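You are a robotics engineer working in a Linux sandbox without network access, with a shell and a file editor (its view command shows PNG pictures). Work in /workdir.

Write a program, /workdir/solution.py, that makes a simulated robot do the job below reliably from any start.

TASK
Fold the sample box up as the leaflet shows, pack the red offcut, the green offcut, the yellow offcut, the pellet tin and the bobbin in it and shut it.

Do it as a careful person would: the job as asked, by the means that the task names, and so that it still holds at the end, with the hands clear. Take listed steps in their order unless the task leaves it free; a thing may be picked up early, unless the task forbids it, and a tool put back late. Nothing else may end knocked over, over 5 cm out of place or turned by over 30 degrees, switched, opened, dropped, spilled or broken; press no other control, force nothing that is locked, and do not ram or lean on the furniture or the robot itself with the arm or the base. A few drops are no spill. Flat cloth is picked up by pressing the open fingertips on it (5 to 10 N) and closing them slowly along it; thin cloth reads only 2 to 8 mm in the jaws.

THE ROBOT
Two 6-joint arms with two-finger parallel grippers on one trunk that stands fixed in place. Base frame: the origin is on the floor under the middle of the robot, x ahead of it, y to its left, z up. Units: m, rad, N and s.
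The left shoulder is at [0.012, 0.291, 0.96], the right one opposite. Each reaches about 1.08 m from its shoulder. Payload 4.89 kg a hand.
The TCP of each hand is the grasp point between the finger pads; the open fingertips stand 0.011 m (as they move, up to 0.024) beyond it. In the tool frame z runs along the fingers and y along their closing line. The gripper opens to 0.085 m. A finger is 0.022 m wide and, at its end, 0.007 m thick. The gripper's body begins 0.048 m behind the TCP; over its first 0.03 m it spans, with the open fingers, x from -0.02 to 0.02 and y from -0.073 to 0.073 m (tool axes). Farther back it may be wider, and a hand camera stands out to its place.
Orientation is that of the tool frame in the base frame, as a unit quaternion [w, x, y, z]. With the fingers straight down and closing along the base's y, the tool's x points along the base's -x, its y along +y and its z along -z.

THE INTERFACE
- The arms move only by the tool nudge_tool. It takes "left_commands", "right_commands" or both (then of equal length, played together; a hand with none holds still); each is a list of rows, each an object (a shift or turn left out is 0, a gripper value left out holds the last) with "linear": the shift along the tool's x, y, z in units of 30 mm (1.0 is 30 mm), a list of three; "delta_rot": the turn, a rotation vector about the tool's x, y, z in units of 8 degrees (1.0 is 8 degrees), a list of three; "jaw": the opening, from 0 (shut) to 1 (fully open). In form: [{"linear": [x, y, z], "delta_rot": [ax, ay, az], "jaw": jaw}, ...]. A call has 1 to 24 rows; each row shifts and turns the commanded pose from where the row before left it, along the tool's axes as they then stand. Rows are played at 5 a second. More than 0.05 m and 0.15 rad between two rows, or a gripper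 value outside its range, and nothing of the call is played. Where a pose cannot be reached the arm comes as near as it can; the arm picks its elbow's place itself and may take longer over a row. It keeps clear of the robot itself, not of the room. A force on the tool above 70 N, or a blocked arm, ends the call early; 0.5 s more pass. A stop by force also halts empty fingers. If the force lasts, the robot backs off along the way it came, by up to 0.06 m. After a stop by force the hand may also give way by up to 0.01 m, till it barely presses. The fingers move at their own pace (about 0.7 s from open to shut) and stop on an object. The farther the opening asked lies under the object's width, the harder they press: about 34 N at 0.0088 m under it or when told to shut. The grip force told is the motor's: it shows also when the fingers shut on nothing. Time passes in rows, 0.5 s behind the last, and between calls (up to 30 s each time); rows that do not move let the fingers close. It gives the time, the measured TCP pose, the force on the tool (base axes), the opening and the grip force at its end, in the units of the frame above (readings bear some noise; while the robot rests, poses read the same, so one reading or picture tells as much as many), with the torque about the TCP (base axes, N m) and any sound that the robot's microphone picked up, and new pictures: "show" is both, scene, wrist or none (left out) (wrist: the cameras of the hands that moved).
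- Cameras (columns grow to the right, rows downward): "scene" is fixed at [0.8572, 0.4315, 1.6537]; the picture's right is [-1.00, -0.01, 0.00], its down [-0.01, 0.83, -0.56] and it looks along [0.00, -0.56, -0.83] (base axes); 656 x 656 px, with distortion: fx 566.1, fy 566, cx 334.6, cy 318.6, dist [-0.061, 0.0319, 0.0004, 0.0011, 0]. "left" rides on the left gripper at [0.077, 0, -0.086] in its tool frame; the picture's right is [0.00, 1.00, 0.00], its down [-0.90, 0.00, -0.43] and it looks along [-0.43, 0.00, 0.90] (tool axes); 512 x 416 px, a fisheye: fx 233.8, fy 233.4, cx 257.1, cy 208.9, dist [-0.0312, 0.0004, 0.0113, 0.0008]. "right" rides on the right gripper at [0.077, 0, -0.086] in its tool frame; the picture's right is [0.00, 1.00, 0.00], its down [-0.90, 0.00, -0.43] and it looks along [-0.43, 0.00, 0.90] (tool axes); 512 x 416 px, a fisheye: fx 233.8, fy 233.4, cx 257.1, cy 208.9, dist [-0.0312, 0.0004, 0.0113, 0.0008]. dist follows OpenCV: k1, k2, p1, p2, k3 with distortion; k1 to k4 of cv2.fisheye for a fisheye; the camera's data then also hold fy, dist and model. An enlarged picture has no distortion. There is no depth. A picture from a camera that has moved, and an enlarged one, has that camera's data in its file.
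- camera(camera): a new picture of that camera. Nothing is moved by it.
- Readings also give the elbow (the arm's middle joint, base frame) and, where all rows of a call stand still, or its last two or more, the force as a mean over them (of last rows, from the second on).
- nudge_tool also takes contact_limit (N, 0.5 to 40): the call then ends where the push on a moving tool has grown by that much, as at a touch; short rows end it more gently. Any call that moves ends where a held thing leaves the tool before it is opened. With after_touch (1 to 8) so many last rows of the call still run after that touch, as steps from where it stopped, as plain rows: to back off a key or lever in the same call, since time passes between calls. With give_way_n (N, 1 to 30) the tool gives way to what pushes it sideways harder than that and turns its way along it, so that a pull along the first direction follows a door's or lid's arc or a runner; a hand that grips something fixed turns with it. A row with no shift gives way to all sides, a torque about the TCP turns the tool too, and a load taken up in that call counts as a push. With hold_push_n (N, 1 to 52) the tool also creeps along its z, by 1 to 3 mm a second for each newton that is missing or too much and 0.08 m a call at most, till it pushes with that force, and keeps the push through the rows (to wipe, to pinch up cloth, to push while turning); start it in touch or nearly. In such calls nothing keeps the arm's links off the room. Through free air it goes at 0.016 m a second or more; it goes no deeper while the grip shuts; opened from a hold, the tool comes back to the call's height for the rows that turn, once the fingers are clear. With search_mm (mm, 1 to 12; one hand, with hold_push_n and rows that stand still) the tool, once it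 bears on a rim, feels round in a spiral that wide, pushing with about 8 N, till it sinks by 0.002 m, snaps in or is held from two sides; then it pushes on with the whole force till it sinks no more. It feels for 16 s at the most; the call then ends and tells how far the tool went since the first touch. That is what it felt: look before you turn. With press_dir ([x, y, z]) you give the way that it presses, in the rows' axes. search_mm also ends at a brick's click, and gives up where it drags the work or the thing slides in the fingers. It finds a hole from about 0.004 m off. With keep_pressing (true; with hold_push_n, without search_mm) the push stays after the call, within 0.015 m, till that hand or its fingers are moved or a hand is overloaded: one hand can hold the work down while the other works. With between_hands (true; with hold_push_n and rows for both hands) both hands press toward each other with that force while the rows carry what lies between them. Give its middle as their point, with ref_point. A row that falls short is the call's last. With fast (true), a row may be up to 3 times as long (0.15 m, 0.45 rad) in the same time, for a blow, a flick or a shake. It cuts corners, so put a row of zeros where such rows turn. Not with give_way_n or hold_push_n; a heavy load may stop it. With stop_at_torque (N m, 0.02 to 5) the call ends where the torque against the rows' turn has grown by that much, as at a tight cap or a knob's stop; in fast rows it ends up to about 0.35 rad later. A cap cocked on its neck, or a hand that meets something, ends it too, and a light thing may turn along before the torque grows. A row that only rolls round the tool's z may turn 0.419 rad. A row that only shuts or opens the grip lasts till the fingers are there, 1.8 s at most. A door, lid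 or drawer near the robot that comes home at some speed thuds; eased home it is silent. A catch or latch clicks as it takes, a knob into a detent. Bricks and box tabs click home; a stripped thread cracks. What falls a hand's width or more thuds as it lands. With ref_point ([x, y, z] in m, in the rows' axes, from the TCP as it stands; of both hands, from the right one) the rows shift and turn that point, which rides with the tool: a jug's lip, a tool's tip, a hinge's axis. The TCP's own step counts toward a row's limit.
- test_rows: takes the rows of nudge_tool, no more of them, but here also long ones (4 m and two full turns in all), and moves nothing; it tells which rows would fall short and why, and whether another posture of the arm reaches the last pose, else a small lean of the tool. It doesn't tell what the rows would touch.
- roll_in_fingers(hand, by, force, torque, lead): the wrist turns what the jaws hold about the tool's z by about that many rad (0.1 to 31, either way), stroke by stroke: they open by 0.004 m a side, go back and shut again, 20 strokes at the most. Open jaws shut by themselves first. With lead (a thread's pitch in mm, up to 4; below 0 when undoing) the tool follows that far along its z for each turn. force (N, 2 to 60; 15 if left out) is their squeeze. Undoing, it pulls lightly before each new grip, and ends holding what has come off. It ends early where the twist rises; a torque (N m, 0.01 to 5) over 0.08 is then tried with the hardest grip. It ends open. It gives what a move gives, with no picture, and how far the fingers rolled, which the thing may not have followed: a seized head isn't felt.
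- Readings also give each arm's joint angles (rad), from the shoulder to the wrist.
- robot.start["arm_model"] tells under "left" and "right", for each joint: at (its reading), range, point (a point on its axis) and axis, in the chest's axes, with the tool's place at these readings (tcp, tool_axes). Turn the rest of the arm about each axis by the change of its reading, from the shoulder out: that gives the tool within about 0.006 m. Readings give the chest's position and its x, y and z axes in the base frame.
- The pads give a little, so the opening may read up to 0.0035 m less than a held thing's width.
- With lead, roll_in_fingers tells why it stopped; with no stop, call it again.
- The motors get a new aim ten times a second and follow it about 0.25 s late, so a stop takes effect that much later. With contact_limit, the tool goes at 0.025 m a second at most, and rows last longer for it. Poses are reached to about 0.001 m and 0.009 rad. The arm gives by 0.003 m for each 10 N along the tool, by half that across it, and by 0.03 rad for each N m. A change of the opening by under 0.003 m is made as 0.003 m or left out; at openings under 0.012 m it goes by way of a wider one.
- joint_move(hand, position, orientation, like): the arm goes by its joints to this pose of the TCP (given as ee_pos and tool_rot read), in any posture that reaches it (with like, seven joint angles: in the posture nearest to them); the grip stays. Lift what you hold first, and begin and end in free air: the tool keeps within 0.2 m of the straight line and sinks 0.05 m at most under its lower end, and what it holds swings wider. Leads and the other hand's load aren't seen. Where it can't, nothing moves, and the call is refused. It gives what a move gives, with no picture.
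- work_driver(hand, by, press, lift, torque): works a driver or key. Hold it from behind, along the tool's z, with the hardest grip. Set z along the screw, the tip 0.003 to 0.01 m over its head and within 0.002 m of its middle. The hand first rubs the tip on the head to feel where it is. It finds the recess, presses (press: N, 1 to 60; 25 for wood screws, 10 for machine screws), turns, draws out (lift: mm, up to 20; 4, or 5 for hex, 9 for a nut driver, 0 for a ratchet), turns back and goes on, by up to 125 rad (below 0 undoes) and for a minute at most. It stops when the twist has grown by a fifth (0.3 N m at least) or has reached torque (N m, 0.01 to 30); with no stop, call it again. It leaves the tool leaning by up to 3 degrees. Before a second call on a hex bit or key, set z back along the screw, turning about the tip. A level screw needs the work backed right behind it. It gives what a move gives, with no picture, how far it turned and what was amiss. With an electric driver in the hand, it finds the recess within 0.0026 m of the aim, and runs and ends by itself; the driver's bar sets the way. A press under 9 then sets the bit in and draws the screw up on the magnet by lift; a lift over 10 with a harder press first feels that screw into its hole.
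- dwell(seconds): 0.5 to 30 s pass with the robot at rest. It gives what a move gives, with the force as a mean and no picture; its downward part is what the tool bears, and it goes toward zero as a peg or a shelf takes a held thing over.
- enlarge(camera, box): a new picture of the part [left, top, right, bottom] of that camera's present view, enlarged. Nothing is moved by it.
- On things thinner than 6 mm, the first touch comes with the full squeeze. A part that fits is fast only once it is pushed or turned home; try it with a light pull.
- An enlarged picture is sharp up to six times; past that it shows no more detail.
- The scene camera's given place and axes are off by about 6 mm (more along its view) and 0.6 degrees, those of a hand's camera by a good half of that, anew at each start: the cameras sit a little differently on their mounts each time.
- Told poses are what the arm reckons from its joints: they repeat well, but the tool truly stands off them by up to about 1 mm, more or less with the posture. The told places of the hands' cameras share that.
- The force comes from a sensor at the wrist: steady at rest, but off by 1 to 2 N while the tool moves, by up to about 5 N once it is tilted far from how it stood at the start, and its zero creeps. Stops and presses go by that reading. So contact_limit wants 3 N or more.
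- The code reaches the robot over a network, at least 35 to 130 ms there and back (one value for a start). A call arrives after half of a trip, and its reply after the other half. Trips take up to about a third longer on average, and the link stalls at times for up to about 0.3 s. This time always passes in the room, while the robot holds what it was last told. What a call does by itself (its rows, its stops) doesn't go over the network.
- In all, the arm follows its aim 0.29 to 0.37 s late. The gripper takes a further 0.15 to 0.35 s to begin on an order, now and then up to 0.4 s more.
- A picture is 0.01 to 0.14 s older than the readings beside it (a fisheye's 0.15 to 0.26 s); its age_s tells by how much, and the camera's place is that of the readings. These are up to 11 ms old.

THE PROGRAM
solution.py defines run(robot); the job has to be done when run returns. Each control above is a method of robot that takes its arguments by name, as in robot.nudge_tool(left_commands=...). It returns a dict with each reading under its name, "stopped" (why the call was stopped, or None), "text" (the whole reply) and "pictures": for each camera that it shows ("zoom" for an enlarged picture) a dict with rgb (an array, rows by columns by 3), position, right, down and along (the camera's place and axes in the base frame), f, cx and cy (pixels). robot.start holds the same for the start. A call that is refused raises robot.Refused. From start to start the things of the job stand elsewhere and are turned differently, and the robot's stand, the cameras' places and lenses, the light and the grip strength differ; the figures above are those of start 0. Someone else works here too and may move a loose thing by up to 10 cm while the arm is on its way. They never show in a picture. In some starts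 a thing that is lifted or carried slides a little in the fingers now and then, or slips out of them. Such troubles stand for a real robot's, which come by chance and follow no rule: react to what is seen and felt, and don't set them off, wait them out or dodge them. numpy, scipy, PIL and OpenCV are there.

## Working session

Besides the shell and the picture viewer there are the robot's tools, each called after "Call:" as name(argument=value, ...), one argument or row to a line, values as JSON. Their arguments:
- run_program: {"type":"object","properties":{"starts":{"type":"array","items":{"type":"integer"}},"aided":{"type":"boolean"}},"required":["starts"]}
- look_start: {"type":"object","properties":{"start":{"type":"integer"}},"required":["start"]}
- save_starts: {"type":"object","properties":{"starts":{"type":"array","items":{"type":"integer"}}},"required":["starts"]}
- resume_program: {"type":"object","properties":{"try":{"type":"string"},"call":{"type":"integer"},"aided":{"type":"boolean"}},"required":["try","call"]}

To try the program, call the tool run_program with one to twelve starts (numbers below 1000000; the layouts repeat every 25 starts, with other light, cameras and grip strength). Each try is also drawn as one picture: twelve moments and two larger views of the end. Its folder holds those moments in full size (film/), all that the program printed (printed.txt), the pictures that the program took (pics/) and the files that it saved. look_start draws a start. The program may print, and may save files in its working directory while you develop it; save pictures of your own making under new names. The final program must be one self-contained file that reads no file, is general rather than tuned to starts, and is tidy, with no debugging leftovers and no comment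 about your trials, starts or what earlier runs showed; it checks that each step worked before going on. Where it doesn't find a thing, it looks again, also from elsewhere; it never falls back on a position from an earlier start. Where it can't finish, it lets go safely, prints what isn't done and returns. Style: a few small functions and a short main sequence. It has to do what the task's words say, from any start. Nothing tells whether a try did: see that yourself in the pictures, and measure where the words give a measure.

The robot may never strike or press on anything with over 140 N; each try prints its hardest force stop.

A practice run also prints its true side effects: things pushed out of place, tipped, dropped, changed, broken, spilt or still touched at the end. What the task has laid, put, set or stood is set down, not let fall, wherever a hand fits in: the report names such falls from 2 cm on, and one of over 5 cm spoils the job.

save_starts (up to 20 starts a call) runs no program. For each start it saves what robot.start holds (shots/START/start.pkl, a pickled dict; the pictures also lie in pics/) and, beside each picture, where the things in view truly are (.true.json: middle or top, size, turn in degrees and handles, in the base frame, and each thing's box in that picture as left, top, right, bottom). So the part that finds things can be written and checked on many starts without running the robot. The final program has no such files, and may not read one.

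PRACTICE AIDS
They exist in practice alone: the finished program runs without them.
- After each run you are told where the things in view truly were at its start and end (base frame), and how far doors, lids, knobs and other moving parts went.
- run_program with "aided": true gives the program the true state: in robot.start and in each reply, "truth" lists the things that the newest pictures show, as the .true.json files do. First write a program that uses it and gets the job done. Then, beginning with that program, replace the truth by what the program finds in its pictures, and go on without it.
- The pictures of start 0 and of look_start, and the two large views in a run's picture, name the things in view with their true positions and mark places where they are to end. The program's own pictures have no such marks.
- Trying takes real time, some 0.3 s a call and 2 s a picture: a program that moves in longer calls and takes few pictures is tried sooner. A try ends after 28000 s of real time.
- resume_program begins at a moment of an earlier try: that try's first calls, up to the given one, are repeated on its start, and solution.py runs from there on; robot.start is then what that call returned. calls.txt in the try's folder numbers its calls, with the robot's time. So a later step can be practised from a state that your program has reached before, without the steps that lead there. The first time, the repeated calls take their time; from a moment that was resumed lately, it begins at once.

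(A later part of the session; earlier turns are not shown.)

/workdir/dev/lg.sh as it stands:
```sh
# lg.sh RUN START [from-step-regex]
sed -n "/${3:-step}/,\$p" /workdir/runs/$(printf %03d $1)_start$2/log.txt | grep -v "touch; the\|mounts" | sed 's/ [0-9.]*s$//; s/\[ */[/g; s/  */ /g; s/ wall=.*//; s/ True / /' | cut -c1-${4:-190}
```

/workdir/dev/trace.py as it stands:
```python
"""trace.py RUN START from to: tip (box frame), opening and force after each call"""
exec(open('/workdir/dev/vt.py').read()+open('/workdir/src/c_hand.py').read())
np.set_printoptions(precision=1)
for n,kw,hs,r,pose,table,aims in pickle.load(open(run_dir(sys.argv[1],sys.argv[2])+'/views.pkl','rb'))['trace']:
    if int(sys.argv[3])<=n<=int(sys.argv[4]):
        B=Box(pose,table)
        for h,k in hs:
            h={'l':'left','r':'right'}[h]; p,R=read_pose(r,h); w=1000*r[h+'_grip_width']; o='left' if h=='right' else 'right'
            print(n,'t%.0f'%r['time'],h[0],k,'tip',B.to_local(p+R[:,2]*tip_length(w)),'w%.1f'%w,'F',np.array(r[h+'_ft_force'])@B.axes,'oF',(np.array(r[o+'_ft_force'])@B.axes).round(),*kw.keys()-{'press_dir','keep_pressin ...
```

```bash
cd /workdir; for s in 0 1 6; do echo "#### $s"; sh dev/lg.sh 58 $s "step 9" 220; done; echo; python3 dev/trace.py 58 6 119 150; cat dev/lib0.py | sed -n 1,187p
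```

```text
#### 0
== step 9 raising the front wall call 108 t=244
 [108] look l [764.5 -44.9 0.3] err [-0.3 0.4 -0.5] mis 0.010 (97, 1.0) ns=84/71 nfe=88/89 nbe=97/98 fs=72/71 ffe=89/89 fbe=96/98
 [115] look r [766.9 -44.5 0.1] err [1.3 1.2 -0.5] mis 0.015 (90, 0.98) fw=0/0 ns=84/71 nfe=88/89 nbe=97/98 fs=73/71 ffe=89/89 fbe=96/98
 [125] look r [768.5 -43.3 -0.1] err [1.7 1.3 -0.5] mis 0.019 (86, 0.99) fw=44/46 wt=21/18 iw=4/5 ns=84/71 nfe=88 nbe=97/98 fs=73/71 ffe=89 fbe=96/98
== step 10 rolling in the front wall call 125 t=293
 [129] look l [765.1 -44.2 -0.1] err [-1.2 0.2 -0.3] mis 0.008 (98, 0.99) fw=46 wt=22 iw=5/5 ns=84/71 nfe=88/89 nbe=97/98 fs=72/71 ffe=89/89 fbe=95/98
 [135] look r [764.8 -42.3 0.1] err [1.5 1.6 -0.4] mis 0.004 (115, 0.97) fw=42/45 wt=27/18 iw=6/5 ns=90/89 nfe=88 nbe=97/98 fs=93/92 ffe=89 fbe=95/97
 [140] stop: stopped in row 4 (right hand): the held thing left the tool; the commanded pose is now the
rolling in the front wall: the inner wall has not rolled in
 [149] look l False [764.8 -42.3 0.1] err [15. 37.1 -6.6] mis 0.231 (18, 0.78) fw=42 wt=27 iw=6/53 ns=90/80 nfe=88 nbe=97/97 fs=93/78 ffe=89 fbe=95/97
 [151] look l False [764.8 -42.3 0.1] err [15.1 37. -6.7] mis 0.298 (20, 0.69) fw=42 wt=27/52 iw=6/53 ns=90/80 nfe=88/88 nbe=97/97 fs=93 ffe=89 fbe=95/97
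 [153] look l [749.7 -78.6 6.1] err [0.1 1. -0.5] mis 0.014 (116, 0.91) fw=63/51 wt=43/52 iw=20/53 ns=90/80 nfe=88/88 nbe=97/97 fs=82 ffe=89/88 fbe=95
 [159] look r [755. -87.5 6.5] err [7. -7.7 -0.3] mis 0.018 (61, 0.86) fw=61/51 wt=42/52 iw=20/53 ns=90/91 nfe=88 nbe=97/97 fs=95/92 ffe=89 fbe=95/97
 [165] stop: stopped in row 4 (right hand): the held thing left the tool; the commanded pose is now the
== step 11 latching the front wall call 168 t=388
 [181] look r False [755. -87.5 6.5] err [-17.8 4.2 -14.3] mis 0.221 (36, 0.82) fw=90/52 wt=75/36 iw=104/68 ns=90/80 nfe=88/88 nbe=97/79 fs=95/78 ffe=89/88 fbe=95
 [183] look r False [755. -87.5 6.5] err [-17.8 4.3 -14.3] mis 0.251 (69, 0.73) fw=90/52 wt=75/36 iw=104/68 ns=90/80 nfe=88/88 nbe=97/79 fs=95 ffe=89 fbe=95
 [185] look r False [755. -87.5 6.5] err [-17.8 4.5 -14.1] mis 0.232 (44, 0.68) fw=90 wt=75 iw=104 ns=90/80 nfe=88/88 nbe=97/79 fs=95 ffe=89 fbe=95/78
latching the front wall: the box is not seen well
 [196] look r False [755. -87.5 6.5] err [-18.3 4.9 -14.2] mis 0.223 (37, 0.9) fw=90/50 wt=75/36 iw=104/68 ns=90/80 nfe=88/89 nbe=97/79 fs=95/78 ffe=89/89 fbe=95
 [198] look r False [755. -87.5 6.5] err [-18.1 4.9 -14.3] mis 0.252 (71, 0.74) fw=90/50 wt=75/36 iw=104/68 ns=90/80 nfe=88/89 nbe=97/79 fs=95 ffe=89 fbe=95
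 [200] look r False [755. -87.5 6.5] err [-18.2 4.5 -14.5] mis 0.238 (50, 0.74) fw=90 wt=75 iw=104 ns=90/80 nfe=88/89 nbe=97/79 fs=95 ffe=89 fbe=95/78
latching the front wall: the box is not seen well
Not done: latching the front wall did not succeed.
end step 11 t=449
#### 1
== step 9 raising the front wall call 116 t=257
 [116] look l [741.4 -32.3 -1.3] err [-0. 0.8 -0.2] mis 0.006 (122, 0.98) ns=82/71 nfe=87/91 nbe=97/97 fs=74/73 ffe=92/88 fbe=96/97
 [123] look r [742.4 -32.2 -1. ] err [-0. 1.2 0. ] mis 0.008 (115, 0.97) fw=0/0 ns=81/71 nfe=87/91 nbe=97/97 fs=74/73 ffe=92/88 fbe=96/97
 [133] look r [744.6 -30.5 -1.4] err [0.5 1.8 -0.1] mis 0.009 (101, 0.99) fw=44/45 wt=20/13 iw=3/8 ns=81/71 nfe=87 nbe=97/97 fs=74/73 ffe=92 fbe=97/97
== step 10 rolling in the front wall call 133 t=306
 [137] look l [743.5 -31.4 -1.5] err [-0.1 0.4 -0.3] mis 0.003 (114, 0.97) fw=43 wt=21 iw=5/8 ns=81/71 nfe=87/90 nbe=97/97 fs=74/73 ffe=92/88 fbe=97/97
 [143] look r [740. -29.3 -0.8] err [0.9 2.1 0. ] mis 0.001 (123, 0.91) fw=39/45 wt=27/13 iw=3/8 ns=72/78 nfe=87 nbe=97/97 fs=92/92 ffe=93 fbe=97/95
rolling in the front wall: the sides do not stand upright
 [147] look l [740. -30.9 -0.9] err [0.3 0.3 -0.2] mis 0.000 (113, 0.99) fw=40 wt=26 iw=1/8 ns=72/76 nfe=87/90 nbe=97/97 fs=80/79 ffe=93/88 fbe=96/95
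 [153] look r [739.8 -27.3 -0.9] err [1. 3.9 -0.2] mis 0.000 (79, 0.96) fw=41/45 wt=24/13 iw=-0/8 ns=90/92 nfe=87 nbe=97/97 fs=92/92 ffe=92 fbe=96/94
rolling in the front wall: the inner wall has not rolled in
Not done: rolling in the front wall did not succeed.
end step 10 t=371
#### 6
== step 9 raising the front wall call 102 t=223
 [102] look l [692. -46.4 2.2] err [-0.6 -0.5 -0.2] mis 0.004 (111, 0.93) ns=80/70 nfe=86/87 nbe=97/98 fs=71/70 ffe=86/87 fbe=96/98
 [109] look r [693.9 -45.2 2.2] err [0.9 1.2 0.1] mis 0.004 (106, 0.95) fw=0/0 ns=79/70 nfe=86/87 nbe=97/98 fs=72/70 ffe=86/87 fbe=96/98
 [119] look r [695.4 -44.6 2. ] err [0.9 0.8 -0.2] mis 0.003 (150, 1.0) fw=45/46 wt=26/23 iw=1/4 ns=78/70 nfe=86 nbe=97/98 fs=72/70 ffe=86 fbe=97/98
== step 10 rolling in the front wall call 119 t=270
 [123] look l [693.4 -45.5 1.8] err [-0.9 -0.1 -0.4] mis 0.002 (114, 0.98) fw=46 wt=26 iw=2/4 ns=78/70 nfe=86/87 nbe=97/98 fs=70/70 ffe=86/88 fbe=97/98
 [129] look r [693.5 -42.9 2.2] err [1.7 2.1 0.1] mis 0.000 (144, 0.97) fw=43/45 wt=25/23 iw=4/4 ns=90/92 nfe=86 nbe=97/98 fs=93/92 ffe=85 fbe=97/97
rolling in the front wall: the inner wall has not rolled in
 [142] look l False [693.5 -42.9 2.2] err [1.7 3.6 0.1] mis 0.081 (14, 0.67) fw=43 wt=25 iw=4/58 ns=90/77 nfe=86/87 nbe=97/96 fs=93/78 ffe=85/88 fbe=97/95
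 [144] look l False [693.5 -42.9 2.2] err [1.8 3.7 -0. ] mis 0.087 (19, 0.59) fw=43 wt=25/49 iw=4/58 ns=90/77 nfe=86/87 nbe=97/96 fs=93/78 ffe=85 fbe=97/95
 [146] look l False [693.5 -42.9 2.2] err [1.7 3.7 0.1] mis 0.064 (128, 0.97) fw=43/52 wt=25/49 iw=4/58 ns=90/77 nfe=86/87 nbe=97/96 fs=93 ffe=85/88 fbe=97/95
rolling in the front wall: the box is not seen well
Not done: rolling in the front wall did not succeed.
end step 10 t=326

120 t273 r 7 tip [ -59.2 -310.4  200.7] w85.2 F [ 0.1 -0.1 -0.4] oF [-3.  3. 40.] 
121 t275 l 4 tip [-3.8 48.3 74.8] w0.0 F [ 1.1 -0.3 -0.2] oF [ 0. -0.  0.] 
122 t278 l 14 tip [ -9.4  70.2 160.8] w85.2 F [-0.  -0.1 -0.1] oF [-0. -0.  0.] 
124 t280 l 3 tip [-8.1 78.1 90.7] w85.2 F [ 0.1 -0.2  0.5] oF [-1. -0.  0.] 
125 t285 l 24 tip [ 0.7 78.1 40.3] w68.8 F [ 0.4 -0.4  2.8] oF [-0. -0.  0.] 
126 t286 l 1 tip [ 0.7 78.5 39.5] w69.2 F [ 0.2 -0.4  3.2] oF [-1. -0.  0.] 
127 t288 l 3 tip [ 0.9 77.8 36. ] w68.0 F [-0.  -0.2  3.7] oF [-0. -0.  0.] hold_push_n 
128 t292 r 6 tip [ -10.7 -129.6  158.8] w85.2 F [-0.6 -0.6 -0.1] oF [ 1. -1.  9.] 
130 t296 r 14 tip [  -0.  -195.   100.7] w60.5 F [-0.3 -1.   1.5] oF [ 1. -0.  9.] 
131 t297 r 2 tip [   0.9 -185.9   55. ] w60.5 F [-0.7 -1.2  1.7] oF [ 1.  0. 10.] 
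132 t302 r 24 tip [  0.9 -68.8  47. ] w46.0 F [-0.6 -3.9  6.4] oF [ 1. -1.  9.] 
133 t305 r 4 tip [  1.  -66.4  30.5] w38.7 F [ 0.2 -3.1  7.5] oF [ 0.  0. 10.] 
134 t307 r 10 tip [  0.7 -74.2   6.2] w20.4 F [-1.8  3.2  6.9] oF [-0. -0. 10.] 
135 t309 r 4 tip [  0.8 -76.2   6.5] w17.9 F [-1.2  0.4  3.5] oF [-0. -0.  9.] 
136 t311 r 2 tip [  0.6 -76.9   6.6] w18.5 F [-0.1 -0.1  0.3] oF [-1. -1.  9.] 
137 t314 r 5 tip [ -0.1 -77.8  62.2] w19.2 F [-0.  -1.  -0.6] oF [-1. -0.  9.] 
138 t315 r 3 tip [ -0.1 -77.7 129.7] w19.2 F [-0.3 -0.7 -0.6] oF [-1.  1.  8.] 
139 t316 l 4 tip [  1.3  75.2 119.4] w67.6 F [-0.3 -0.3 -0.2] oF [-0. -0. -0.] 
140 t320 r 13 tip [ -60.4 -310.4  199.5] w85.2 F [-0.6 -0.5  0.5] oF [ 0. -0.  0.] 
141 t321 l 2 tip [-10.2  70.4 159.7] w85.2 F [ 0.2 -0.3 -0.5] oF [-1. -0. -0.] 
143 t323 l 4 tip [-60.2  69.4 231. ] w85.2 F [-0.3  0.1 -0.2] oF [-0. -0.  0.] 
145 t326 l 4 tip [-120.2   71.   319.7] w85.2 F [ 0.3 -0.1  0. ] oF [-1. -0.  0.] 
import numpy as np, cv2, pickle, time
from scipy.spatial.transform import Rotation as Rot
np.set_printoptions(suppress=True, precision=4, linewidth=200)
A = lambda *v: np.array(v, float)
def unit(v): v=np.asarray(v,float); return v/np.linalg.norm(v)
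def rot(axis, deg): return Rot.from_rotvec(unit(axis)*np.radians(deg)).as_matrix()
def quat2R(q): return Rot.from_quat([q[1],q[2],q[3],q[0]]).as_matrix()
def frame(z, y):
    z=unit(z); y=np.asarray(y,float); y=unit(y-z*(y@z)); return np.column_stack([np.cross(y,z),y,z])
DOWN=frame((0,0,-1),(0,1,0))
def tip_len(w): return 0.024-0.0568+np.sqrt(0.0571**2-(w/2-0.0059)**2)
TABLE=0.74
class Box:
    def __init__(s,c,yaw): s.c=A(c[0],c[1],TABLE); s.yaw=yaw; s.R=rot((0,0,1),yaw)
    def p(s,x,y,z): return s.c+s.R@A(x,y,z)/1000
    def loc(s,p): return s.R.T@(np.asarray(p)-s.c)*1000
    def tip(s,xyz,R,w=0,off=(0,0)):
        """TCP pose with the fingertip point (off = tool x,y in mm) at xyz (box frame, mm)"""
        Q=s.R@R
        return s.p(*xyz)-Q@A(off[0]/1000,off[1]/1000,tip_len(w)),Q
PIV={'left side':(-91.3,0),'right side':(91.3,0),'front wall':(0,-81.5),'back wall':(0,81.5),'lid':(0,130.5),'lid flap':(0,283.5),'left lid wing':(-86.8,207.2),'right lid wing':(86.8,207.2),'wall top':(0,-130.4),'inner wall':(0,-137.5)}
def true_box(truth):
    T={t['name'].replace('sample box','').strip():t for t in truth}; b=T['']
    a=[(0,0)]; w=[b['centre'][:2]]
    for n,v in PIV.items():
        if n in T and abs(T[n]['pivot'][2]-0.7415)<0.0011: a.append(v); w.append(T[n]['pivot'][:2])
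    a=np.array(a)/1000; w=np.array(w); za=(a-a.mean(0))@[1,1j]; zw=(w-w.mean(0))@[1,1j]
    num=np.sum(zw*np.conj(za))+0.004*np.exp(1j*np.radians(b['yaw'])); yaw=np.angle(num)
    c=w.mean(0)@[1,1j]-(a.mean(0)@[1,1j])*np.exp(1j*yaw)
    return Box((c.real,c.imag),np.degrees(yaw))
def tr(r,tag=''):
    T=r.get('truth') or []
    o=[]
    for t in T:
        n=t['name'].replace('sample box','').strip()
        if n=='': o.append(f"box{t['centre']} y{t['yaw']} t{t['tilt']}")
        elif 'now' in t: o+=[f"{''.join(w[0] for w in n.split()) if ' ' in n else n}={t['now']:.0f}"]*(abs(t['now'])>1.5)
    print('  ',tag,' '.join(sorted(o)))
class Rig:
    def __init__(s, robot):
        s.r=robot; s.last=robot.start; s.cmd={}; s.jaw={}
        for h in ('left','right'): s.sync(h); s.jaw[h]=min(1,s.last[h+'_grip_width']/0.085)
    def pose(s,h): return np.array(s.last[h+'_ee_pos']), quat2R(s.last[h+'_tool_rot'])
    def force(s,h): return np.array(s.last[h+'_ft_force'])
    def sync(s,h): s.cmd[h]=s.pose(h)
    def rows(s,h,way,step,turn):
        p,R=s.cmd[h]; out=[]
        for w in way:
            q,Q=np.asarray(w[0],float),w[1]; jaw=w[2] if len(w)>2 else None
            rv=Rot.from_matrix(R.T@Q).as_rotvec()
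            n=max(1,int(np.ceil(np.linalg.norm(q-p)/step-1e-6)),int(np.ceil(np.linalg.norm(rv)/turn-1e-6)))
            d=(q-p)/n; dR=Rot.from_rotvec(rv/n).as_matrix()
            for i in range(n):
                row={'linear':(R.T@d/0.03).tolist(),'delta_rot':(np.degrees(rv/n)/8).tolist()}
                if jaw is not None: row['jaw']=float(jaw); s.jaw[h]=jaw
                p=p+d; R=R@dR; out.append((row,p,R))
        return out
    def go(s,left=None,right=None,step=0.04,turn=0.14,**kw):
        plan={h:s.rows(h,w,step,turn) for h,w in (('left',left),('right',right)) if w}
        n=max(map(len,plan.values()))
        for h,v in plan.items(): v+= [({},v[-1][1],v[-1][2])]*(n-len(v))
        for i in range(0,n,24):
            s.last=s.r.nudge_tool(**{h+'_commands':[x[0] for x in v[i:i+24]] for h,v in plan.items()},**kw)
            if s.last['stopped']:
                print('STOP',s.last['stopped'][:200])
                for h in plan: s.sync(h)
                return False
            for h,v in plan.items():
                s.cmd[h]=v[i:i+24][-1][1:]
                e=s.err(h)
                if np.linalg.norm(e[0])>9 or e[1]>3: print('OFF',h,e,s.last['text'][:0])
                if np.linalg.norm(e[0])>35 or e[1]>6: raise SystemExit
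            for l in s.last['text'].splitlines():
                if any(k in l for k in ('sound','click','heard','short','thud','microph')): print('>>',l[:200])
        return True
    def err(s,h):
        p,R=s.pose(h); q,Q=s.cmd[h]
        return np.round((p-q)*1000,1), round(float(np.degrees(np.linalg.norm(Rot.from_matrix(R.T@Q).as_rotvec()))),2)
    def st(s,tag=''):
        print(tag,'t=%.1f'%s.last['time'],*[f"{h[0]}:e{s.err(h)[0]} F{np.round(s.force(h),1)}" for h in ('left','right')])
    def zoom(s,cam,pt,half):
        c=s.r.start['pictures']['scene'] if 'scene' in s.r.start.get('pictures',{}) else None
        if c is None: c=s.r.camera(camera='scene')['pictures']['scene']; s.r.start.setdefault('pictures',{})['scene']=c
        q=np.asarray(pt)-c['position']; z=q@c['along']; u=c['cx']+c['f']*(q@c['right'])/z; v=c['cy']+c['f']*(q@c['down'])/z; r=half*c['f']/z
        return s.r.enlarge(camera='scene',box=[int(max(0,u-r)),int(max(0,v-r)),int(min(655,u+r)),int(min(655,v+r))])

def tilt(axis,deg,R): return rot(axis,deg)@R
def tipat(g,h,B,w=0,off=(0,0)):
    p,R=g.pose(h); return B.loc(p+R@A(off[0]/1000,off[1]/1000,tip_len(w)))
def look(g,h,tag=''):
    r=g.r.camera(camera=h); tr(r,tag)
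    return true_box(r['truth'])
def hold(g,h,B,xy,R,force,z0=8,w=0,via=()):
    g.go(**{h:[*via,(*B.tip((*xy,70),R,w),w/0.085),B.tip((*xy,z0),R,w)]})
    press(g,h,force)
def press(g,h,force):
    g.go(**{h:[g.cmd[h]]*3},hold_push_n=force,keep_pressing=True,press_dir=(g.cmd[h][1].T@A(0,0,-1)).tolist()); g.sync(h)
def lift_off(g,h,dz=0.08):
    g.sync(h); p,R=g.cmd[h]; g.go(**{h:[(p+A(0,0,dz),R)]}); g.sync(h)
class Crease:
    """hinge through point o (box frame, mm), panel lies along u; the hand's camera looks from side cam"""
    def __init__(s,B,o,u,cam,lean=4,w=0.085):
        s.B=B; s.o=A(*o,1.5); s.u=A(*u,0); s.w=w; s.lean=lean
        s.y=np.cross(A(0,0,-1),A(*cam,0)); s.sg=np.sign(s.y@s.u); s.off=(0,s.sg*w*500)
    def at(s,d,z,lean=None,w=None,inner=False):
        lean=np.radians(s.lean if lean is None else lean); w=s.w if w is None else w
        R=frame(-s.u*np.sin(lean)-A(0,0,1)*np.cos(lean),s.y)
        return (*s.B.tip(s.o+s.u*d+A(0,0,z-1.5),R,w,(0,s.sg*w*500*(-1 if inner else 1))),w/0.085)
    def arc(s,r,a,dz=0,**k): return s.at(r*np.cos(np.radians(a)),1.5+r*np.sin(np.radians(a))+dz,**k)
    def where(s,g,h): q=tipat(g,h,s.B,s.w,s.off); return np.round(A((q-s.o)@s.u,q[2]),1)
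def pry(g,h,C,L,top=50,d0=0):
    at=lambda r,a: C.at(d0+r*np.cos(np.radians(a)),1.5+r*np.sin(np.radians(a)))
    g.go(**{h:[C.at(d0+L+8,70),C.at(d0+L+8,7)]}); f0=g.force(h)
    g.go(**{h:[C.at(d0+L+8,-2.5),C.at(d0+L+1,-2.5),C.at(d0+L-7,-2.5)]+[at(L-7,a) for a in range(0,top+1,5)]},step=0.005)
    print('pry',np.round(C.B.R.T@(g.force(h)-f0),1),C.where(g,h))
    g.go(**{h:[at(L,top-8),at(L+6,top-20),C.at(d0+L+6,3)]},step=0.01)
def side(g,h,C):
    pry(g,h,C,49.2)
    g.go(**{h:[C.at(45,4),C.at(41,9),C.at(34,14),C.at(19,22),C.at(4,29),C.at(-10,33),C.arc(37,115)]},step=0.012)
    g.go(**{h:[C.arc(37,a) for a in range(118,166,3)]},contact_limit=5); d,z=C.where(g,h); print('limit',d,z)
    g.go(**{h:[C.at(d-3,z-3)]*22}); g.st('over'); ang(g,(h,),'held')
    g.go(**{h:[C.at(-5,33),C.at(22,33),C.at(22,75)]},step=0.012)
def ear(g,h,B,sx,sy,z=20,end=-6):
    R=frame((0,0,-1),np.cross(A(0,0,-1),A(0,sy,0)))
    P=lambda a,b,zz=z: B.tip((sx*(93-a),sy*(78+b),zz),R)
    g.go(**{h:[(*P(-34,38,75),0),P(-34,38)]})
    g.go(**{h:[P(-10,38),P(10,40),P(26,34),P(36,20),P(38,end)]+[P(38,end)]*2},step=0.015); ang(g,(h,),'bent')
    g.go(**{h:[P(38,12),P(38,20,75)]},step=0.015)
def front_up(g,h,B):
    C=Crease(B,(0,-81.5),(0,-1),(-1,0))
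    g.go(**{h:[C.at(90,110)]})
    pry(g,h,C,55,d0=48.5)
    D=lambda r,a,lean: C.at(48.5+r*np.cos(np.radians(a)),r*np.sin(np.radians(a)),lean)
    g.go(**{h:[D(51,3,4)]+[D(48-a/8,a,4+a/6) for a in range(8,65,8)]+[C.at(54,30,18),C.at(58,18,32),C.at(56,6,40)]},step=0.008); ang(g,(h,),'hook')
    g.go(**{h:[C.at(50,6,40)]+[C.arc(49,a,lean=40) for a in range(10,51,8)]},step=0.006); ang(g,(h,),'50')
    g.go(**{h:[C.arc(47,60,lean=40),C.arc(43,70,lean=40),C.arc(38,80,lean=40),C.at(1,30,40)]+[C.at(1,30,40)]*15},step=0.006); ang(g,(h,),'90')
    g.go(**{h:[C.at(30,30,30),C.at(70,45,10),C.at(75,110,0)]},step=0.015)
def ang(g,cams=('right',),tag=''):
    T={}
    for c in cams:
        for t in g.r.camera(camera=c)['truth']: T[t['name']]=t
    tr({'truth':list(T.values())},tag)
def two_tips(B,PA,PB,lean=0):
    """outer tip edges of the two fingers at PA (X<0) and PB (X>0), box frame mm; camera on the lid side"""
    PA,PB=A(*PA),A(*PB); w=min(85,np.linalg.norm(PB-PA)-13)/1000
    R=frame(np.cross(unit(PB-PA),A(0,-1,0)),PB-PA); R=rot(R[:,1],-lean)@R
    return (*B.tip((PA+PB)/2,R,w),w/0.085)
def ear_pt(sx,s,Y=87,dz=0,a=50,h=40.5):
    s=np.radians(s); return (sx*(91.3+h*np.cos(s)-a*np.sin(s)),Y,1.5+h*np.sin(s)+a*np.cos(s)+dz)
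def clamp_ears(g,B,force=9,s0=73):
    far=A(*ear_pt(1,s0,dz=9))-A(*ear_pt(-1,91))
    one=lambda s,dz=0: two_tips(B,ear_pt(-1,s,dz=dz),A(*ear_pt(-1,s,dz=dz))+far)
    g.go(left=[one(s0,60),one(s0,8)]); f0=g.force('left')
    def rep(t): print(t,np.round(B.R.T@(g.force('left')-f0),1),g.last['left_grip_width']); ang(g,('left',))
    g.go(left=[one(s0,-3)],step=0.004); rep('A0'); g.go(left=[one(s,-3) for s in range(s0,92,3)],step=0.005); rep('A')
    g.go(left=[two_tips(B,ear_pt(-1,91,dz=-3),ear_pt(1,s0,dz=dz)) for dz in (3,0,-3)]+[two_tips(B,ear_pt(-1,91,dz=-3),ear_pt(1,s,dz=-3)) for s in range(s0,92,2)],step=0.005); rep('B')
    press(g,'left',force); rep('pressed')
def wzoom(g,h,pt,half_deg=14):
    c=g.r.camera(camera=h); tr(c,'z'); c=c['pictures'][h]
    q=np.asarray(pt)-c['position']; x,y,z=q@c['right'],q@c['down'],q@c['along']; th=np.arctan2(np.hypot(x,y),z); k=c['f']*th/np.hypot(x,y)
    u,v=c['cx']+k*x,c['cy']+k*y; r=c['f']*np.radians(half_deg)
    return g.r.enlarge(camera=h,box=[int(max(0,u-r)),int(max(0,v-r)),int(min(511,u+r)),int(min(415,v+r))])
def flatten(g,h,B,o,u,cam,L,hold_rows=15):
    C=Crease(B,o,u,cam); g.go(**{h:[C.at(L+8,110)]})
    pry(g,h,C,L); ang(g,(h,),'pried')
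    K=Crease(B,o,u,cam,lean=0,w=0)
    g.go(**{h:[C.at(L+14,40),C.at(L+14,60)]})
    g.go(**{h:[K.at(L+18,60)]*4+[K.at(L+18,3)]}); f0=g.force(h)
    g.go(**{h:[K.at(*p) for p in [(51,6),(46,11),(36,17),(24,22),(12,27),(0,28),(-12,23),(-20,16)]]},step=0.01); print(np.round(B.R.T@(g.force(h)-f0),1),K.where(g,h)); ang(g,(h,),'mid')
    g.go(**{h:[K.at(-24,8),K.at(-25,0)]+[K.at(-25,0)]*hold_rows},step=0.005); print(np.round(B.R.T@(g.force(h)-f0),1),K.where(g,h)); ang(g,(h,),'flat')
    g.go(**{h:[K.at(-20,16),K.at(-8,28),K.at(10,32),K.at(30,32),K.at(30,80)]},step=0.012); ang(g,(h,),'rest')
def lid_pose(B,bw,lid):
    """rotation and origin of the lid (box frame), lid coordinates: y from the lid hinge, z out of its inner face"""
    return rot((1,0,0),bw+lid), A(0,81.5,1.5)+rot((1,0,0),bw)@A(0,49,0)
def wing_grip(B,bw,lid,up=0,w=0,pre=45):
    Q,o=lid_pose(B,bw,lid); R=rot((0,1,0),6)@tilt((1,0,0),-pre,frame((0,0,-1),(1,0,0)))
    p=A(-86.8+3.5,95,17)-R[:,2]*up
    return (*B.tip(o+Q@p,Q@R,0.003),w/85)
def ear_pose(B,sx,sy,xi,y,w,z=33):
    """inner pad at |X|=xi, middle of the finger at |Y|=y"""
    R=frame((0,0,-1),np.cross(A(0,0,-1),A(0,sy,0)))
    return (*B.tip((sx*(xi+w/2),sy*y,z),R,w/1000),w/85)
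def lid_push(B,a,fwd=0,dz=0,r=135):
    bw,lid=min(a,90),max(a-90,0); Q,o=lid_pose(B,bw,lid); R=frame((0,0,-1),(1,0,0))
    c=o+Q@A(0,r,-1.5); e=o+Q@A(0,154.5,-1.5)
    y=max(c[1],e[1]) ; z=min(c[2],e[2]-15) if a<90 else c[2]
    return (*B.tip((0,y+11-fwd,z+dz),R),0)
```

```bash
cd /workdir; for r in 036 037 038 039 040 041 042 043 044; do echo "### $r"; ls -d runs/${r}*; done; for e in e9 e10 e11 e12; do echo "### $e"; cat dev/$e.py; done
```

```text
### 036
runs/036_start6
### 037
runs/037_start6
### 038
runs/038_start6
### 039
runs/039_start6
### 040
runs/040_start6
### 041
runs/041_start6
### 042
runs/042_start6
### 043
runs/043_start6
### 044
runs/044_start6
### e9
def run(robot):
    g=Rig(robot); g.jaw['left']=0; h='right'
    B=look(g,h)
    lift_off(g,'left',0.1)
    t=np.radians(76); RL=frame((0,-np.sin(t),-np.cos(t)),(-1,0,0))
    def E(z,s=22):
        p,Q=B.tip((0,83,z),RL,0.085,(-11,0)); return p+Q[:,2]*s/1000,Q,1
    g.go(left=[E(110),E(66)]); fl=g.force('left')
    g.go(left=[E(50)],step=0.004); print('L',np.round(B.R.T@(g.force('left')-fl),1)); ang(g,('left',))
    g.go(left=[E(42)],step=0.004); print('L',np.round(B.R.T@(g.force('left')-fl),1),g.err('left')); ang(g,('left',)); g.zoom('scene',B.p(0,40,30),0.2)
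    press(g,'left',14)
    C=Crease(B,(0,-81.5),(0,-1),(-1,0),lean=0,w=0)
    def rep(t): print(t,np.round(C.B.R.T@(g.force(h)-f0),1),C.where(g,h))
    g.go(right=[C.at(50,110)]*3+[C.at(50,70)]); f0=g.force(h)
    g.go(right=[C.at(26,70),C.at(10,66),C.at(-8,63)],step=0.01); ang(g)
    for p in [(-22,60,0),(-32,54,0),(-37,44,-3),(-38,32,-6),(-32,20,-10),(-22,14,-14),(-11,12,-15)]:
        ok=g.go(right=[C.at(*p)],step=0.006,contact_limit=25); rep(p); ang(g)
        if not ok or g.force(h)[2]>35: return
    g.go(right=[g.cmd[h]]*10)
    g.go(right=[C.at(-35,15,-10),C.at(-65,25,0),C.at(-65,100,0)],step=0.015)
    B=look(g,h,'rest'); g.zoom('scene',B.p(0,-60,30),0.17)
### e10
def run(robot):
    g=Rig(robot); g.jaw['left']=0; h='right'
    B=look(g,h)
    lift_off(g,'left',0.1)
    clamp_ears(g,B); g.zoom('scene',B.p(0,20,30),0.2)
### e11
def run(robot):
    g=Rig(robot); h='right'
    B=look(g,h)
    C=Crease(B,(0,-81.5),(0,-1),(-1,0))
    def U(d,z,lean,w=None,do=2.5):
        if w is None: w=(do-d)/np.cos(np.radians(lean))
        return C.at(d,z,lean,w=min(w,85)/1000,inner=True)
    f0=A(0,0,0)
    def rep(t): print(t,np.round(C.B.R.T@(g.force(h)-f0),1),g.err(h)[0],g.last[h+'_grip_width'],g.last[h+'_grip_force']); ang(g)
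    for seg in ([(-35,29,17),(-33,21,11)],[(-29,13,5),(-27,7,0),(-27,4,-2)],[(-22,4,-1.5),(-18,4,-1)],[(-14,4,-0.5),(-11,4,0)]):
        ok=g.go(right=[U(*p) for p in seg],step=0.005)
        if not ok: g.go(right=[U(*seg[-1])],step=0.005)
        rep(seg[-1])
        if np.linalg.norm(g.force(h)-f0)>25: return
    g.go(right=[U(-6,4,0,6)]*4); rep('pinch'); print(g.last.keys())
    g.go(right=[U(-10,4,0,13)]*4); rep('loose')
    g.go(right=[U(-16,4,0,25)]*4); rep('open'); g.zoom('scene',B.p(0,-60,30),0.17)
### e12
def run(robot):
    g=Rig(robot); h='right'
    B=look(g,h)
    R0=frame((0,0,-1),np.cross(A(0,0,-1),A(-1,0,0)))
    f0=A(0,0,0)
    def M(z,w,d=-3.5,ww=0.01): return (*B.tip((0,-81.5-d,z),R0,ww),w/85)
    def rep(t): print(t,np.round(C.R.T@(g.force(h)-f0),1),g.err(h)[0],g.last[h+'_grip_width'],g.last[h+'_grip_force'],[ (t['now']) for t in g.r.camera(camera=h)['truth'] if any(k in t['name'] for k in ('wall top','inner wall','front wall'))])
    C=B
    lift_off(g,'left',0.1); rep('left off')
    g.go(right=[M(5,18)]*4); rep('open')
    g.go(right=[M(62,18)],step=0.012); rep('up')
    g.go(right=[M(62,0,-5.5,0)]*4+[M(56,0,-5.5,0)])
    for z in (52,48,44,40,36):
        g.go(right=[M(z,0,-5.5,0)]*2,step=0.003); rep(z)
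    g.go(right=[M(80,0,-5.5,0)]); rep('rest')
```

```bash
cd /workdir; for r in 036 037 038 039 040 041 042 043 044; do echo "### $r"; grep -v '^$' runs/${r}_start6/printed.txt | cut -c1-170 | head -34; sed -n '/^def run(robot)/,$p' runs/${r}_start6/solution.py | tail -n +2| cut -c1-200 | head -0; head -3 runs/${r}_start6/calls.txt | cut -c1-100; done 2>&1 | head -230
```

```text
### 036
    box[0.724, -0.066, 0.741] y5.0 t0 lbe=79 lfe=87 ls=74 rbe=79 rfe=89 rs=74
pry [-0.4 -8.   3.7] [82.7 40.2]
   hook box[0.724, -0.065, 0.741] y4.0 t0 iw=9 lbe=79 lfe=87 rbe=79 rfe=89 rs=74 wt=38
   50 box[0.725, -0.065, 0.741] y4.0 t0 fw=47 iw=3 lbe=79 lfe=87 rbe=79 rfe=89 rs=74 wt=23
   90 box[0.725, -0.065, 0.741] y4.0 t0 fw=82 iw=2 lbe=79 lfe=87 rbe=79 rfe=89 rs=74 wt=20
   rest box[0.725, -0.065, 0.741] y4.0 t0 fw=44 iw=3 lbe=79 lfe=87 rbe=79 rfe=89 rs=74 wt=20
OFF left (array([ -1.1,  -2.2, -18.6]), 1.07) 
A [ 0.4 -0.2  1.3] 0.0852
    box[0.724, -0.064, 0.741] y4.0 t0 fw=43 iw=3 lbe=79 lfe=87 rbe=79 rfe=89 rs=74 wt=20
B [-0.3  0.  -0.1] 0.0684
    box[0.725, -0.065, 0.741] y4.0 t0 fw=43 iw=3 lbe=78 lfe=87 rbe=77 rfe=89 rs=88 wt=20
pressed [0.2 0.3 3.1] 0.0684
    box[0.726, -0.065, 0.741] y4.0 t0 fw=43 iw=3 lbe=75 lfe=87 rbe=77 rfe=89 rs=92 wt=20
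1 2.7 s nudge_tool
2 4.0 s nudge_tool
3 7.4 s nudge_tool
### 037
    box[0.725, -0.065, 0.741] y4.0 t0 fw=44 iw=3 lbe=79 lfe=87 rbe=79 rfe=89 rs=74 wt=20
OFF left (array([ -0.9,  -2.4, -18.3]), 1.07) 
A0 [0.3 0.1 1.4] 0.0852
    box[0.725, -0.064, 0.741] y4.0 t0 fw=43 iw=3 lbe=79 lfe=87 ls=74 rbe=79 rfe=89 wt=20
A [-0.2  0.   2. ] 0.0852
    box[0.725, -0.064, 0.741] y4.0 t0 fw=43 iw=3 lbe=79 lfe=88 rbe=79 rfe=89 rs=74 wt=20
B [0.  0.  3.4] 0.0676
    box[0.724, -0.065, 0.741] y4.0 t0 fw=43 iw=3 lbe=78 lfe=87 rbe=77 rfe=89 rs=92 wt=20
pressed [ 0.8 -0.5  7.3] 0.068
    box[0.724, -0.065, 0.741] y4.0 t0 fw=43 iw=3 lbe=78 lfe=87 rbe=77 rfe=89 rs=92 wt=20
1 2.7 s nudge_tool
2 4.0 s nudge_tool
3 7.4 s nudge_tool
### 038
    box[0.724, -0.065, 0.741] y4.0 t0 fw=43 iw=3 lbe=78 lfe=87 rbe=77 rfe=89 rs=92 wt=20
(20, 77, 35, 60) [ 0.  -1.3  1.3] [-0.6 -0.1  1.7] 0.0601
    box[0.724, -0.065, 0.743] y4.0 t1 fw=69 iw=3 lbe=79 lfe=89 rbe=78 rfe=89 rs=92 wt=24
(-18, 69, 35, 55) [ 0.2 -2.6  3.1] [-0.5  0.   2.1] 0.0556
    box[0.724, -0.065, 0.741] y4.0 t0 fw=90 iw=7 lbe=78 lfe=90 rbe=78 rfe=90 rs=92 wt=37
(-36, 52, 30) [-1.5 -1.3  7.6] [-0.4  0.1  4.5] 0.0472
    box[0.724, -0.065, 0.741] y4.0 t0 fw=90 iw=14 lbe=78 lfe=90 ls=92 rbe=78 rfe=90 wt=69
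(-33, 35, 22) [-0.2  1.   7.6] [-0.3  0.6  3.5] 0.0387
    box[0.724, -0.065, 0.741] y4.0 t0 fw=90 iw=37 lbe=78 lfe=90 ls=92 rbe=78 rfe=90 wt=89
STOP stopped in row 2 (right hand): the held thing left the tool; the comma
(-23, 24.5, 12) [1.1 2.9 1.2] [0. 0. 0.] 0.0272
    box[0.724, -0.065, 0.741] y4.0 t0 fw=89 iw=42 lbe=79 lfe=90 ls=92 rbe=79 rfe=90 wt=98
1 2.7 s nudge_tool
2 4.0 s nudge_tool
3 7.4 s nudge_tool
### 039
    box[0.724, -0.065, 0.741] y4.0 t0 fw=89 iw=42 lbe=79 lfe=90 ls=92 rbe=79 rfe=90 wt=98
(-23, 24.5, 12) [-0.8  1.7  6.9] [-0.1  0.   2. ] 0.0268 1.9 time: 163.9
    box[0.724, -0.065, 0.741] y4.0 t0 fw=89 iw=47 lbe=79 lfe=90 ls=92 rbe=79 rfe=90 wt=98
(-13.5, 21.5, 4) [-0.6  3.1  6.4] [0.6 0.4 1.8] 0.0196 12.3 time: 165.7
    box[0.724, -0.067, 0.741] y5.0 t0 fw=89 iw=61 lbe=76 lfe=90 ls=92 rbe=76 rfe=90 wt=98
pinch [-1.2  2.3  4.7] [0.4 0.9 2.5] 0.0196 26.6 time: 167.4
    box[0.724, -0.068, 0.741] y5.0 t0 fw=89 iw=61 lbe=74 lfe=90 ls=92 rbe=75 rfe=90 wt=98
1, -0.353, 1.2639]
right joints allow a turn about the tool's z of: [2.793, -3.142]
chest position: [-0.0002, 0.0, 0.9601]
chest axes: [[1.0, 0.0, 0.0004], [0.0, 1.0, -0.0001], [-0.0004, 0.0001, 1.0]]
   rest box[0.725, -0.078, 0.756] y4.0 t10 bw=10 fw=51 iw=33 lbe=70 lfe=87 rbe=70 rfe=89 wt=56
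1 2.7 s nudge_tool
2 4.0 s nudge_tool
3 7.4 s nudge_tool
### 040
    box[0.724, -0.065, 0.741] y4.0 t0 fw=90 iw=36 lbe=79 lfe=90 ls=92 rbe=78 rfe=90 wt=88
(-33, 21, 11) [-0.9  1.   4.8] [ 0.3  0.6 -0.1] 0.0372 1.1
    box[0.724, -0.065, 0.741] y4.0 t0 fw=90 iw=39 lbe=79 lfe=90 ls=92 rbe=79 rfe=90 wt=98
(-27, 4, -2) [-0.3  0.9  4.3] [-0.3  0.7 -0.9] 0.03 2.4
    box[0.724, -0.065, 0.741] y4.0 t0 fw=90 iw=57 lbe=79 lfe=90 ls=92 rbe=79 rfe=90 wt=98
(-18, 4, -1) [-0.1  1.3  6.8] [-0.5  0.8 -0.3] 0.0252 12.9
    box[0.724, -0.067, 0.741] y4.0 t0 fw=89 iw=71 lbe=76 lfe=90 ls=92 rbe=76 rfe=90 wt=90
(-11, 4, 0) [-1.9  1.7  6.4] [-0.1  0.1  0. ] 0.0192 19.6
    box[0.724, -0.068, 0.741] y5.0 t0 fw=89 iw=93 lbe=75 lfe=90 ls=92 rbe=75 rfe=90 wt=76
pinch [-0.1 -2.8  6. ] [ 0.3 -1.4 -0. ] 0.0108 15.9
    box[0.724, -0.067, 0.741] y5.0 t0 fw=90 iw=109 lbe=76 lfe=90 ls=92 rbe=76 rfe=90 wt=70
dict_keys(['stopped', 'text', 'time', 'left_ee_pos', 'left_tool_rot', 'left_ft_force', 'left_mean force', 'left_still pressing with', 'left_wrist_torque', 'left_grip_widt
loose [ 0.1 -1.8  3.8] [-0.  -0.6 -0.8] 0.0123 0.0
    box[0.724, -0.067, 0.741] y5.0 t0 fw=90 iw=109 lbe=76 lfe=90 ls=92 rbe=76 rfe=90 wt=70
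open [-0.3 -0.9  3. ] [-0.3 -0.5 -1. ] 0.0248 0.1
    box[0.724, -0.067, 0.741] y5.0 t0 fw=90 iw=109 lbe=76 lfe=90 ls=92 rbe=76 rfe=90 wt=70
1 2.7 s nudge_tool
2 4.0 s nudge_tool
3 7.4 s nudge_tool
### 041
    box[0.724, -0.067, 0.741] y5.0 t0 fw=90 iw=109 lbe=76 ls=92 rbe=76 rs=92 wt=70
    box[0.725, -0.074, 0.756] y4.0 t10 bw=10 fw=80 iw=69 lbe=73 lfe=89 rbe=73 rs=89 wt=56
52 [-0.4 -1.5  0.6] [-2.8 51.6] ['time: 180.2', 'left_ee_pos: [0.7196, 0.0228, 0.7889]']
    box[0.726, -0.07, 0.746] y5.0 t3 bw=3 fw=90 iw=117 lbe=73 ls=91 rbe=73 rs=91 wt=62
48 [-0.5 -1.2  1.3] [-3.  47.7] ['time: 181.7', 'left_ee_pos: [0.7195, 0.0227, 0.7888]']
    box[0.725, -0.068, 0.744] y5.0 t2 bw=2 fw=90 iw=116 lbe=74 ls=92 rbe=74 rs=92 wt=64
44 [-1.6 -0.6  1.8] [-3.3 44.2] ['time: 183.2', 'left_ee_pos: [0.7195, 0.0222, 0.7889]']
    box[0.726, -0.067, 0.742] y5.0 t0 fw=90 iw=114 lbe=74 ls=92 rbe=75 rs=92 wt=65
40 [-3.7 -0.8  6.4] [-3.7 43.2] ['time: 184.7', 'left_ee_pos: [0.7198, 0.0221, 0.7888]']
    box[0.725, -0.067, 0.741] y5.0 t0 fw=90 iw=114 lbe=75 ls=92 rbe=75 rs=92 wt=66
   rest box[0.726, -0.067, 0.784] y4.0 t2 bw=-2 fw=90 iw=116 lbe=74 lfe=90 ls=88 rbe=75 rs=88 wt=64
    box[0.726, -0.067, 0.784] y4.0 t2 bw=-2 fw=90 iw=116 lbe=74 lfe=90 ls=88 rbe=75 rfe=90 wt=64
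1 2.7 s nudge_tool
2 4.0 s nudge_tool
3 7.4 s nudge_tool
### 042
    box[0.724, -0.067, 0.741] y5.0 t0 fw=90 iw=109 lbe=76 ls=92 rbe=76 rs=92 wt=70
shut [-1.1 -3.3  5.6] [-0.7  0.2 -0.3] 0.0092 23.2
    box[0.724, -0.066, 0.741] y5.0 t0 fw=90 iw=110 lbe=76 ls=92 rbe=76 rs=92 wt=70
up [-0.4 -0.3 -0.3] [-0.3  1.7 -1.6] 0.0144 0.0
    box[0.724, -0.067, 0.742] y5.0 t0 fw=90 iw=109 lbe=76 ls=92 rbe=76 rs=92 wt=70
shut [-1.1 -3.2  0.1] [-0.1  1.  -1.4] 0.0092 26.9
    box[0.724, -0.066, 0.742] y5.0 t0 fw=90 iw=111 lbe=77 ls=92 rbe=77 rs=92 wt=70
12 [-1.8 -1.7  6.8] [-0.1  1.   2.3] 0.0092 26.9
    box[0.724, -0.066, 0.741] y5.0 t0 fw=90 iw=110 lbe=77 ls=92 rbe=77 rs=92 wt=70
8 [-5.3 -2.7 16.6] [-0.1  1.   6.2] 0.0092 26.8
    box[0.724, -0.066, 0.741] y5.0 t0 fw=90 iw=110 lbe=77 ls=92 rbe=77 rs=92 wt=70
OFF right (array([-0.1,  1. , 10.1]), 0.27) 
4 [-7.8 -3.1 26. ] [-0.1  1.  10.1] 0.0092 26.6
    box[0.724, -0.066, 0.741] y5.0 t0 fw=90 iw=110 lbe=77 ls=92 rbe=77 rs=92 wt=70
OFF right (array([ -0.7,   1. , -11.6]), 0.37) 
open [-0.5 -0.5  0.9] [ -0.7   1.  -11.6] 0.0304 0.1
    box[0.724, -0.066, 0.741] y5.0 t0 fw=90 iw=107 lbe=77 ls=92 rbe=77 rs=92 wt=70
OFF right (array([ -0.2,   0.5, -12.4]), 0.27) 
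out [-0.5 -0.2 -0.1] [ -0.2   0.5 -12.4] 0.0304 0.1
    box[0.724, -0.066, 0.742] y5.0 t0 fw=90 iw=106 lbe=77 ls=92 rbe=77 rs=92 wt=70
   rest box[0.724, -0.066, 0.741] y5.0 t0 fw=90 iw=105 lbe=76 ls=90 rbe=76 rs=92 wt=70
    box[0.724, -0.066, 0.741] y5.0 t0 fw=90 iw=105 lbe=76 ls=90 rbe=76 rs=92 wt=70
1 2.7 s nudge_tool
2 4.0 s nudge_tool
3 7.4 s nudge_tool
### 043
    box[0.724, -0.066, 0.741] y5.0 t0 fw=90 iw=105 lbe=76 ls=90 rbe=76 rs=92 wt=70
   z box[0.724, -0.066, 0.741] y5.0 t0 fw=90 iw=105 lbe=76 ls=90 rbe=76 rs=92 wt=70
   z box[0.724, -0.066, 0.741] y5.0 t0 fw=90 iw=105 lbe=76 ls=90 rbe=76 rs=92 wt=70
OFF right (array([ 3.6, -0. , 11.4]), 1.59) 
   z box[0.722, -0.055, 0.741] y3.0 t0 fw=78 iw=59 lbe=76 lfe=88 ls=85 rbe=76 rs=85 wt=52
    box[0.722, -0.034, 0.741] y1.0 t0 fw=56 iw=59 lbe=76 lfe=84 ls=82 rbe=76 rfe=85 rs=82 wt=50
1 2.7 s nudge_tool
2 4.0 s nudge_tool
3 7.4 s nudge_tool
### 044
    box[0.724, -0.066, 0.741] y5.0 t0 fw=90 iw=110 lbe=76 ls=92 rbe=76 rs=92 wt=70
left off [-0.2 -0.3  4.2] [0.7 1.  0. ] 0.0092 23.1 [110.1, 90.0, 70.0]
open [-0.  -0.3  0.4] [ 0.3  1.1 -1.8] 0.0185 0.1 [108.3, 89.8, 70.4]
up [-0.4  0.3 -0.1] [-0.2  0.9 -1.8] 0.0185 0.1 [70.5, 108.2, 89.8]
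52 [-2.5 -0.9  7.6] [0.  1.2 1.8] 0.0 20.2 [70.8, 107.9, 89.7]
48 [-5.2  0.1 14.6] [0.1 1.1 5.6] 0.0 19.5 [71.7, 107.0, 89.6]
>> heard: click, click
44 [-6.9  0.1 20.1] [0.1 1.7 7.9] 0.0 20.1 [86.8, 92.4, 89.4]
OFF right (array([ 0.3,  1.8, 11.1]), 0.23) 
40 [-8.7 -0.5 27. ] [ 0.3  1.8 11.1] 0.0 20.0 [94.6, 84.5, 89.5]
OFF right (array([ 0.3,  1.8, 15. ]), 0.31) 
36 [-8.8  0.4 35.1] [ 0.3  1.8 15. ] 0.0 19.5 [94.9, 84.3, 89.5]
rest [-0.8 -0.6  0.6] [ 0.2  1.3 -2. ] 0.0 20.5 [94.9, 89.4, 84.3]
1 2.7 s nudge_tool
2 4.0 s nudge_tool
3 7.4 s nudge_tool
```

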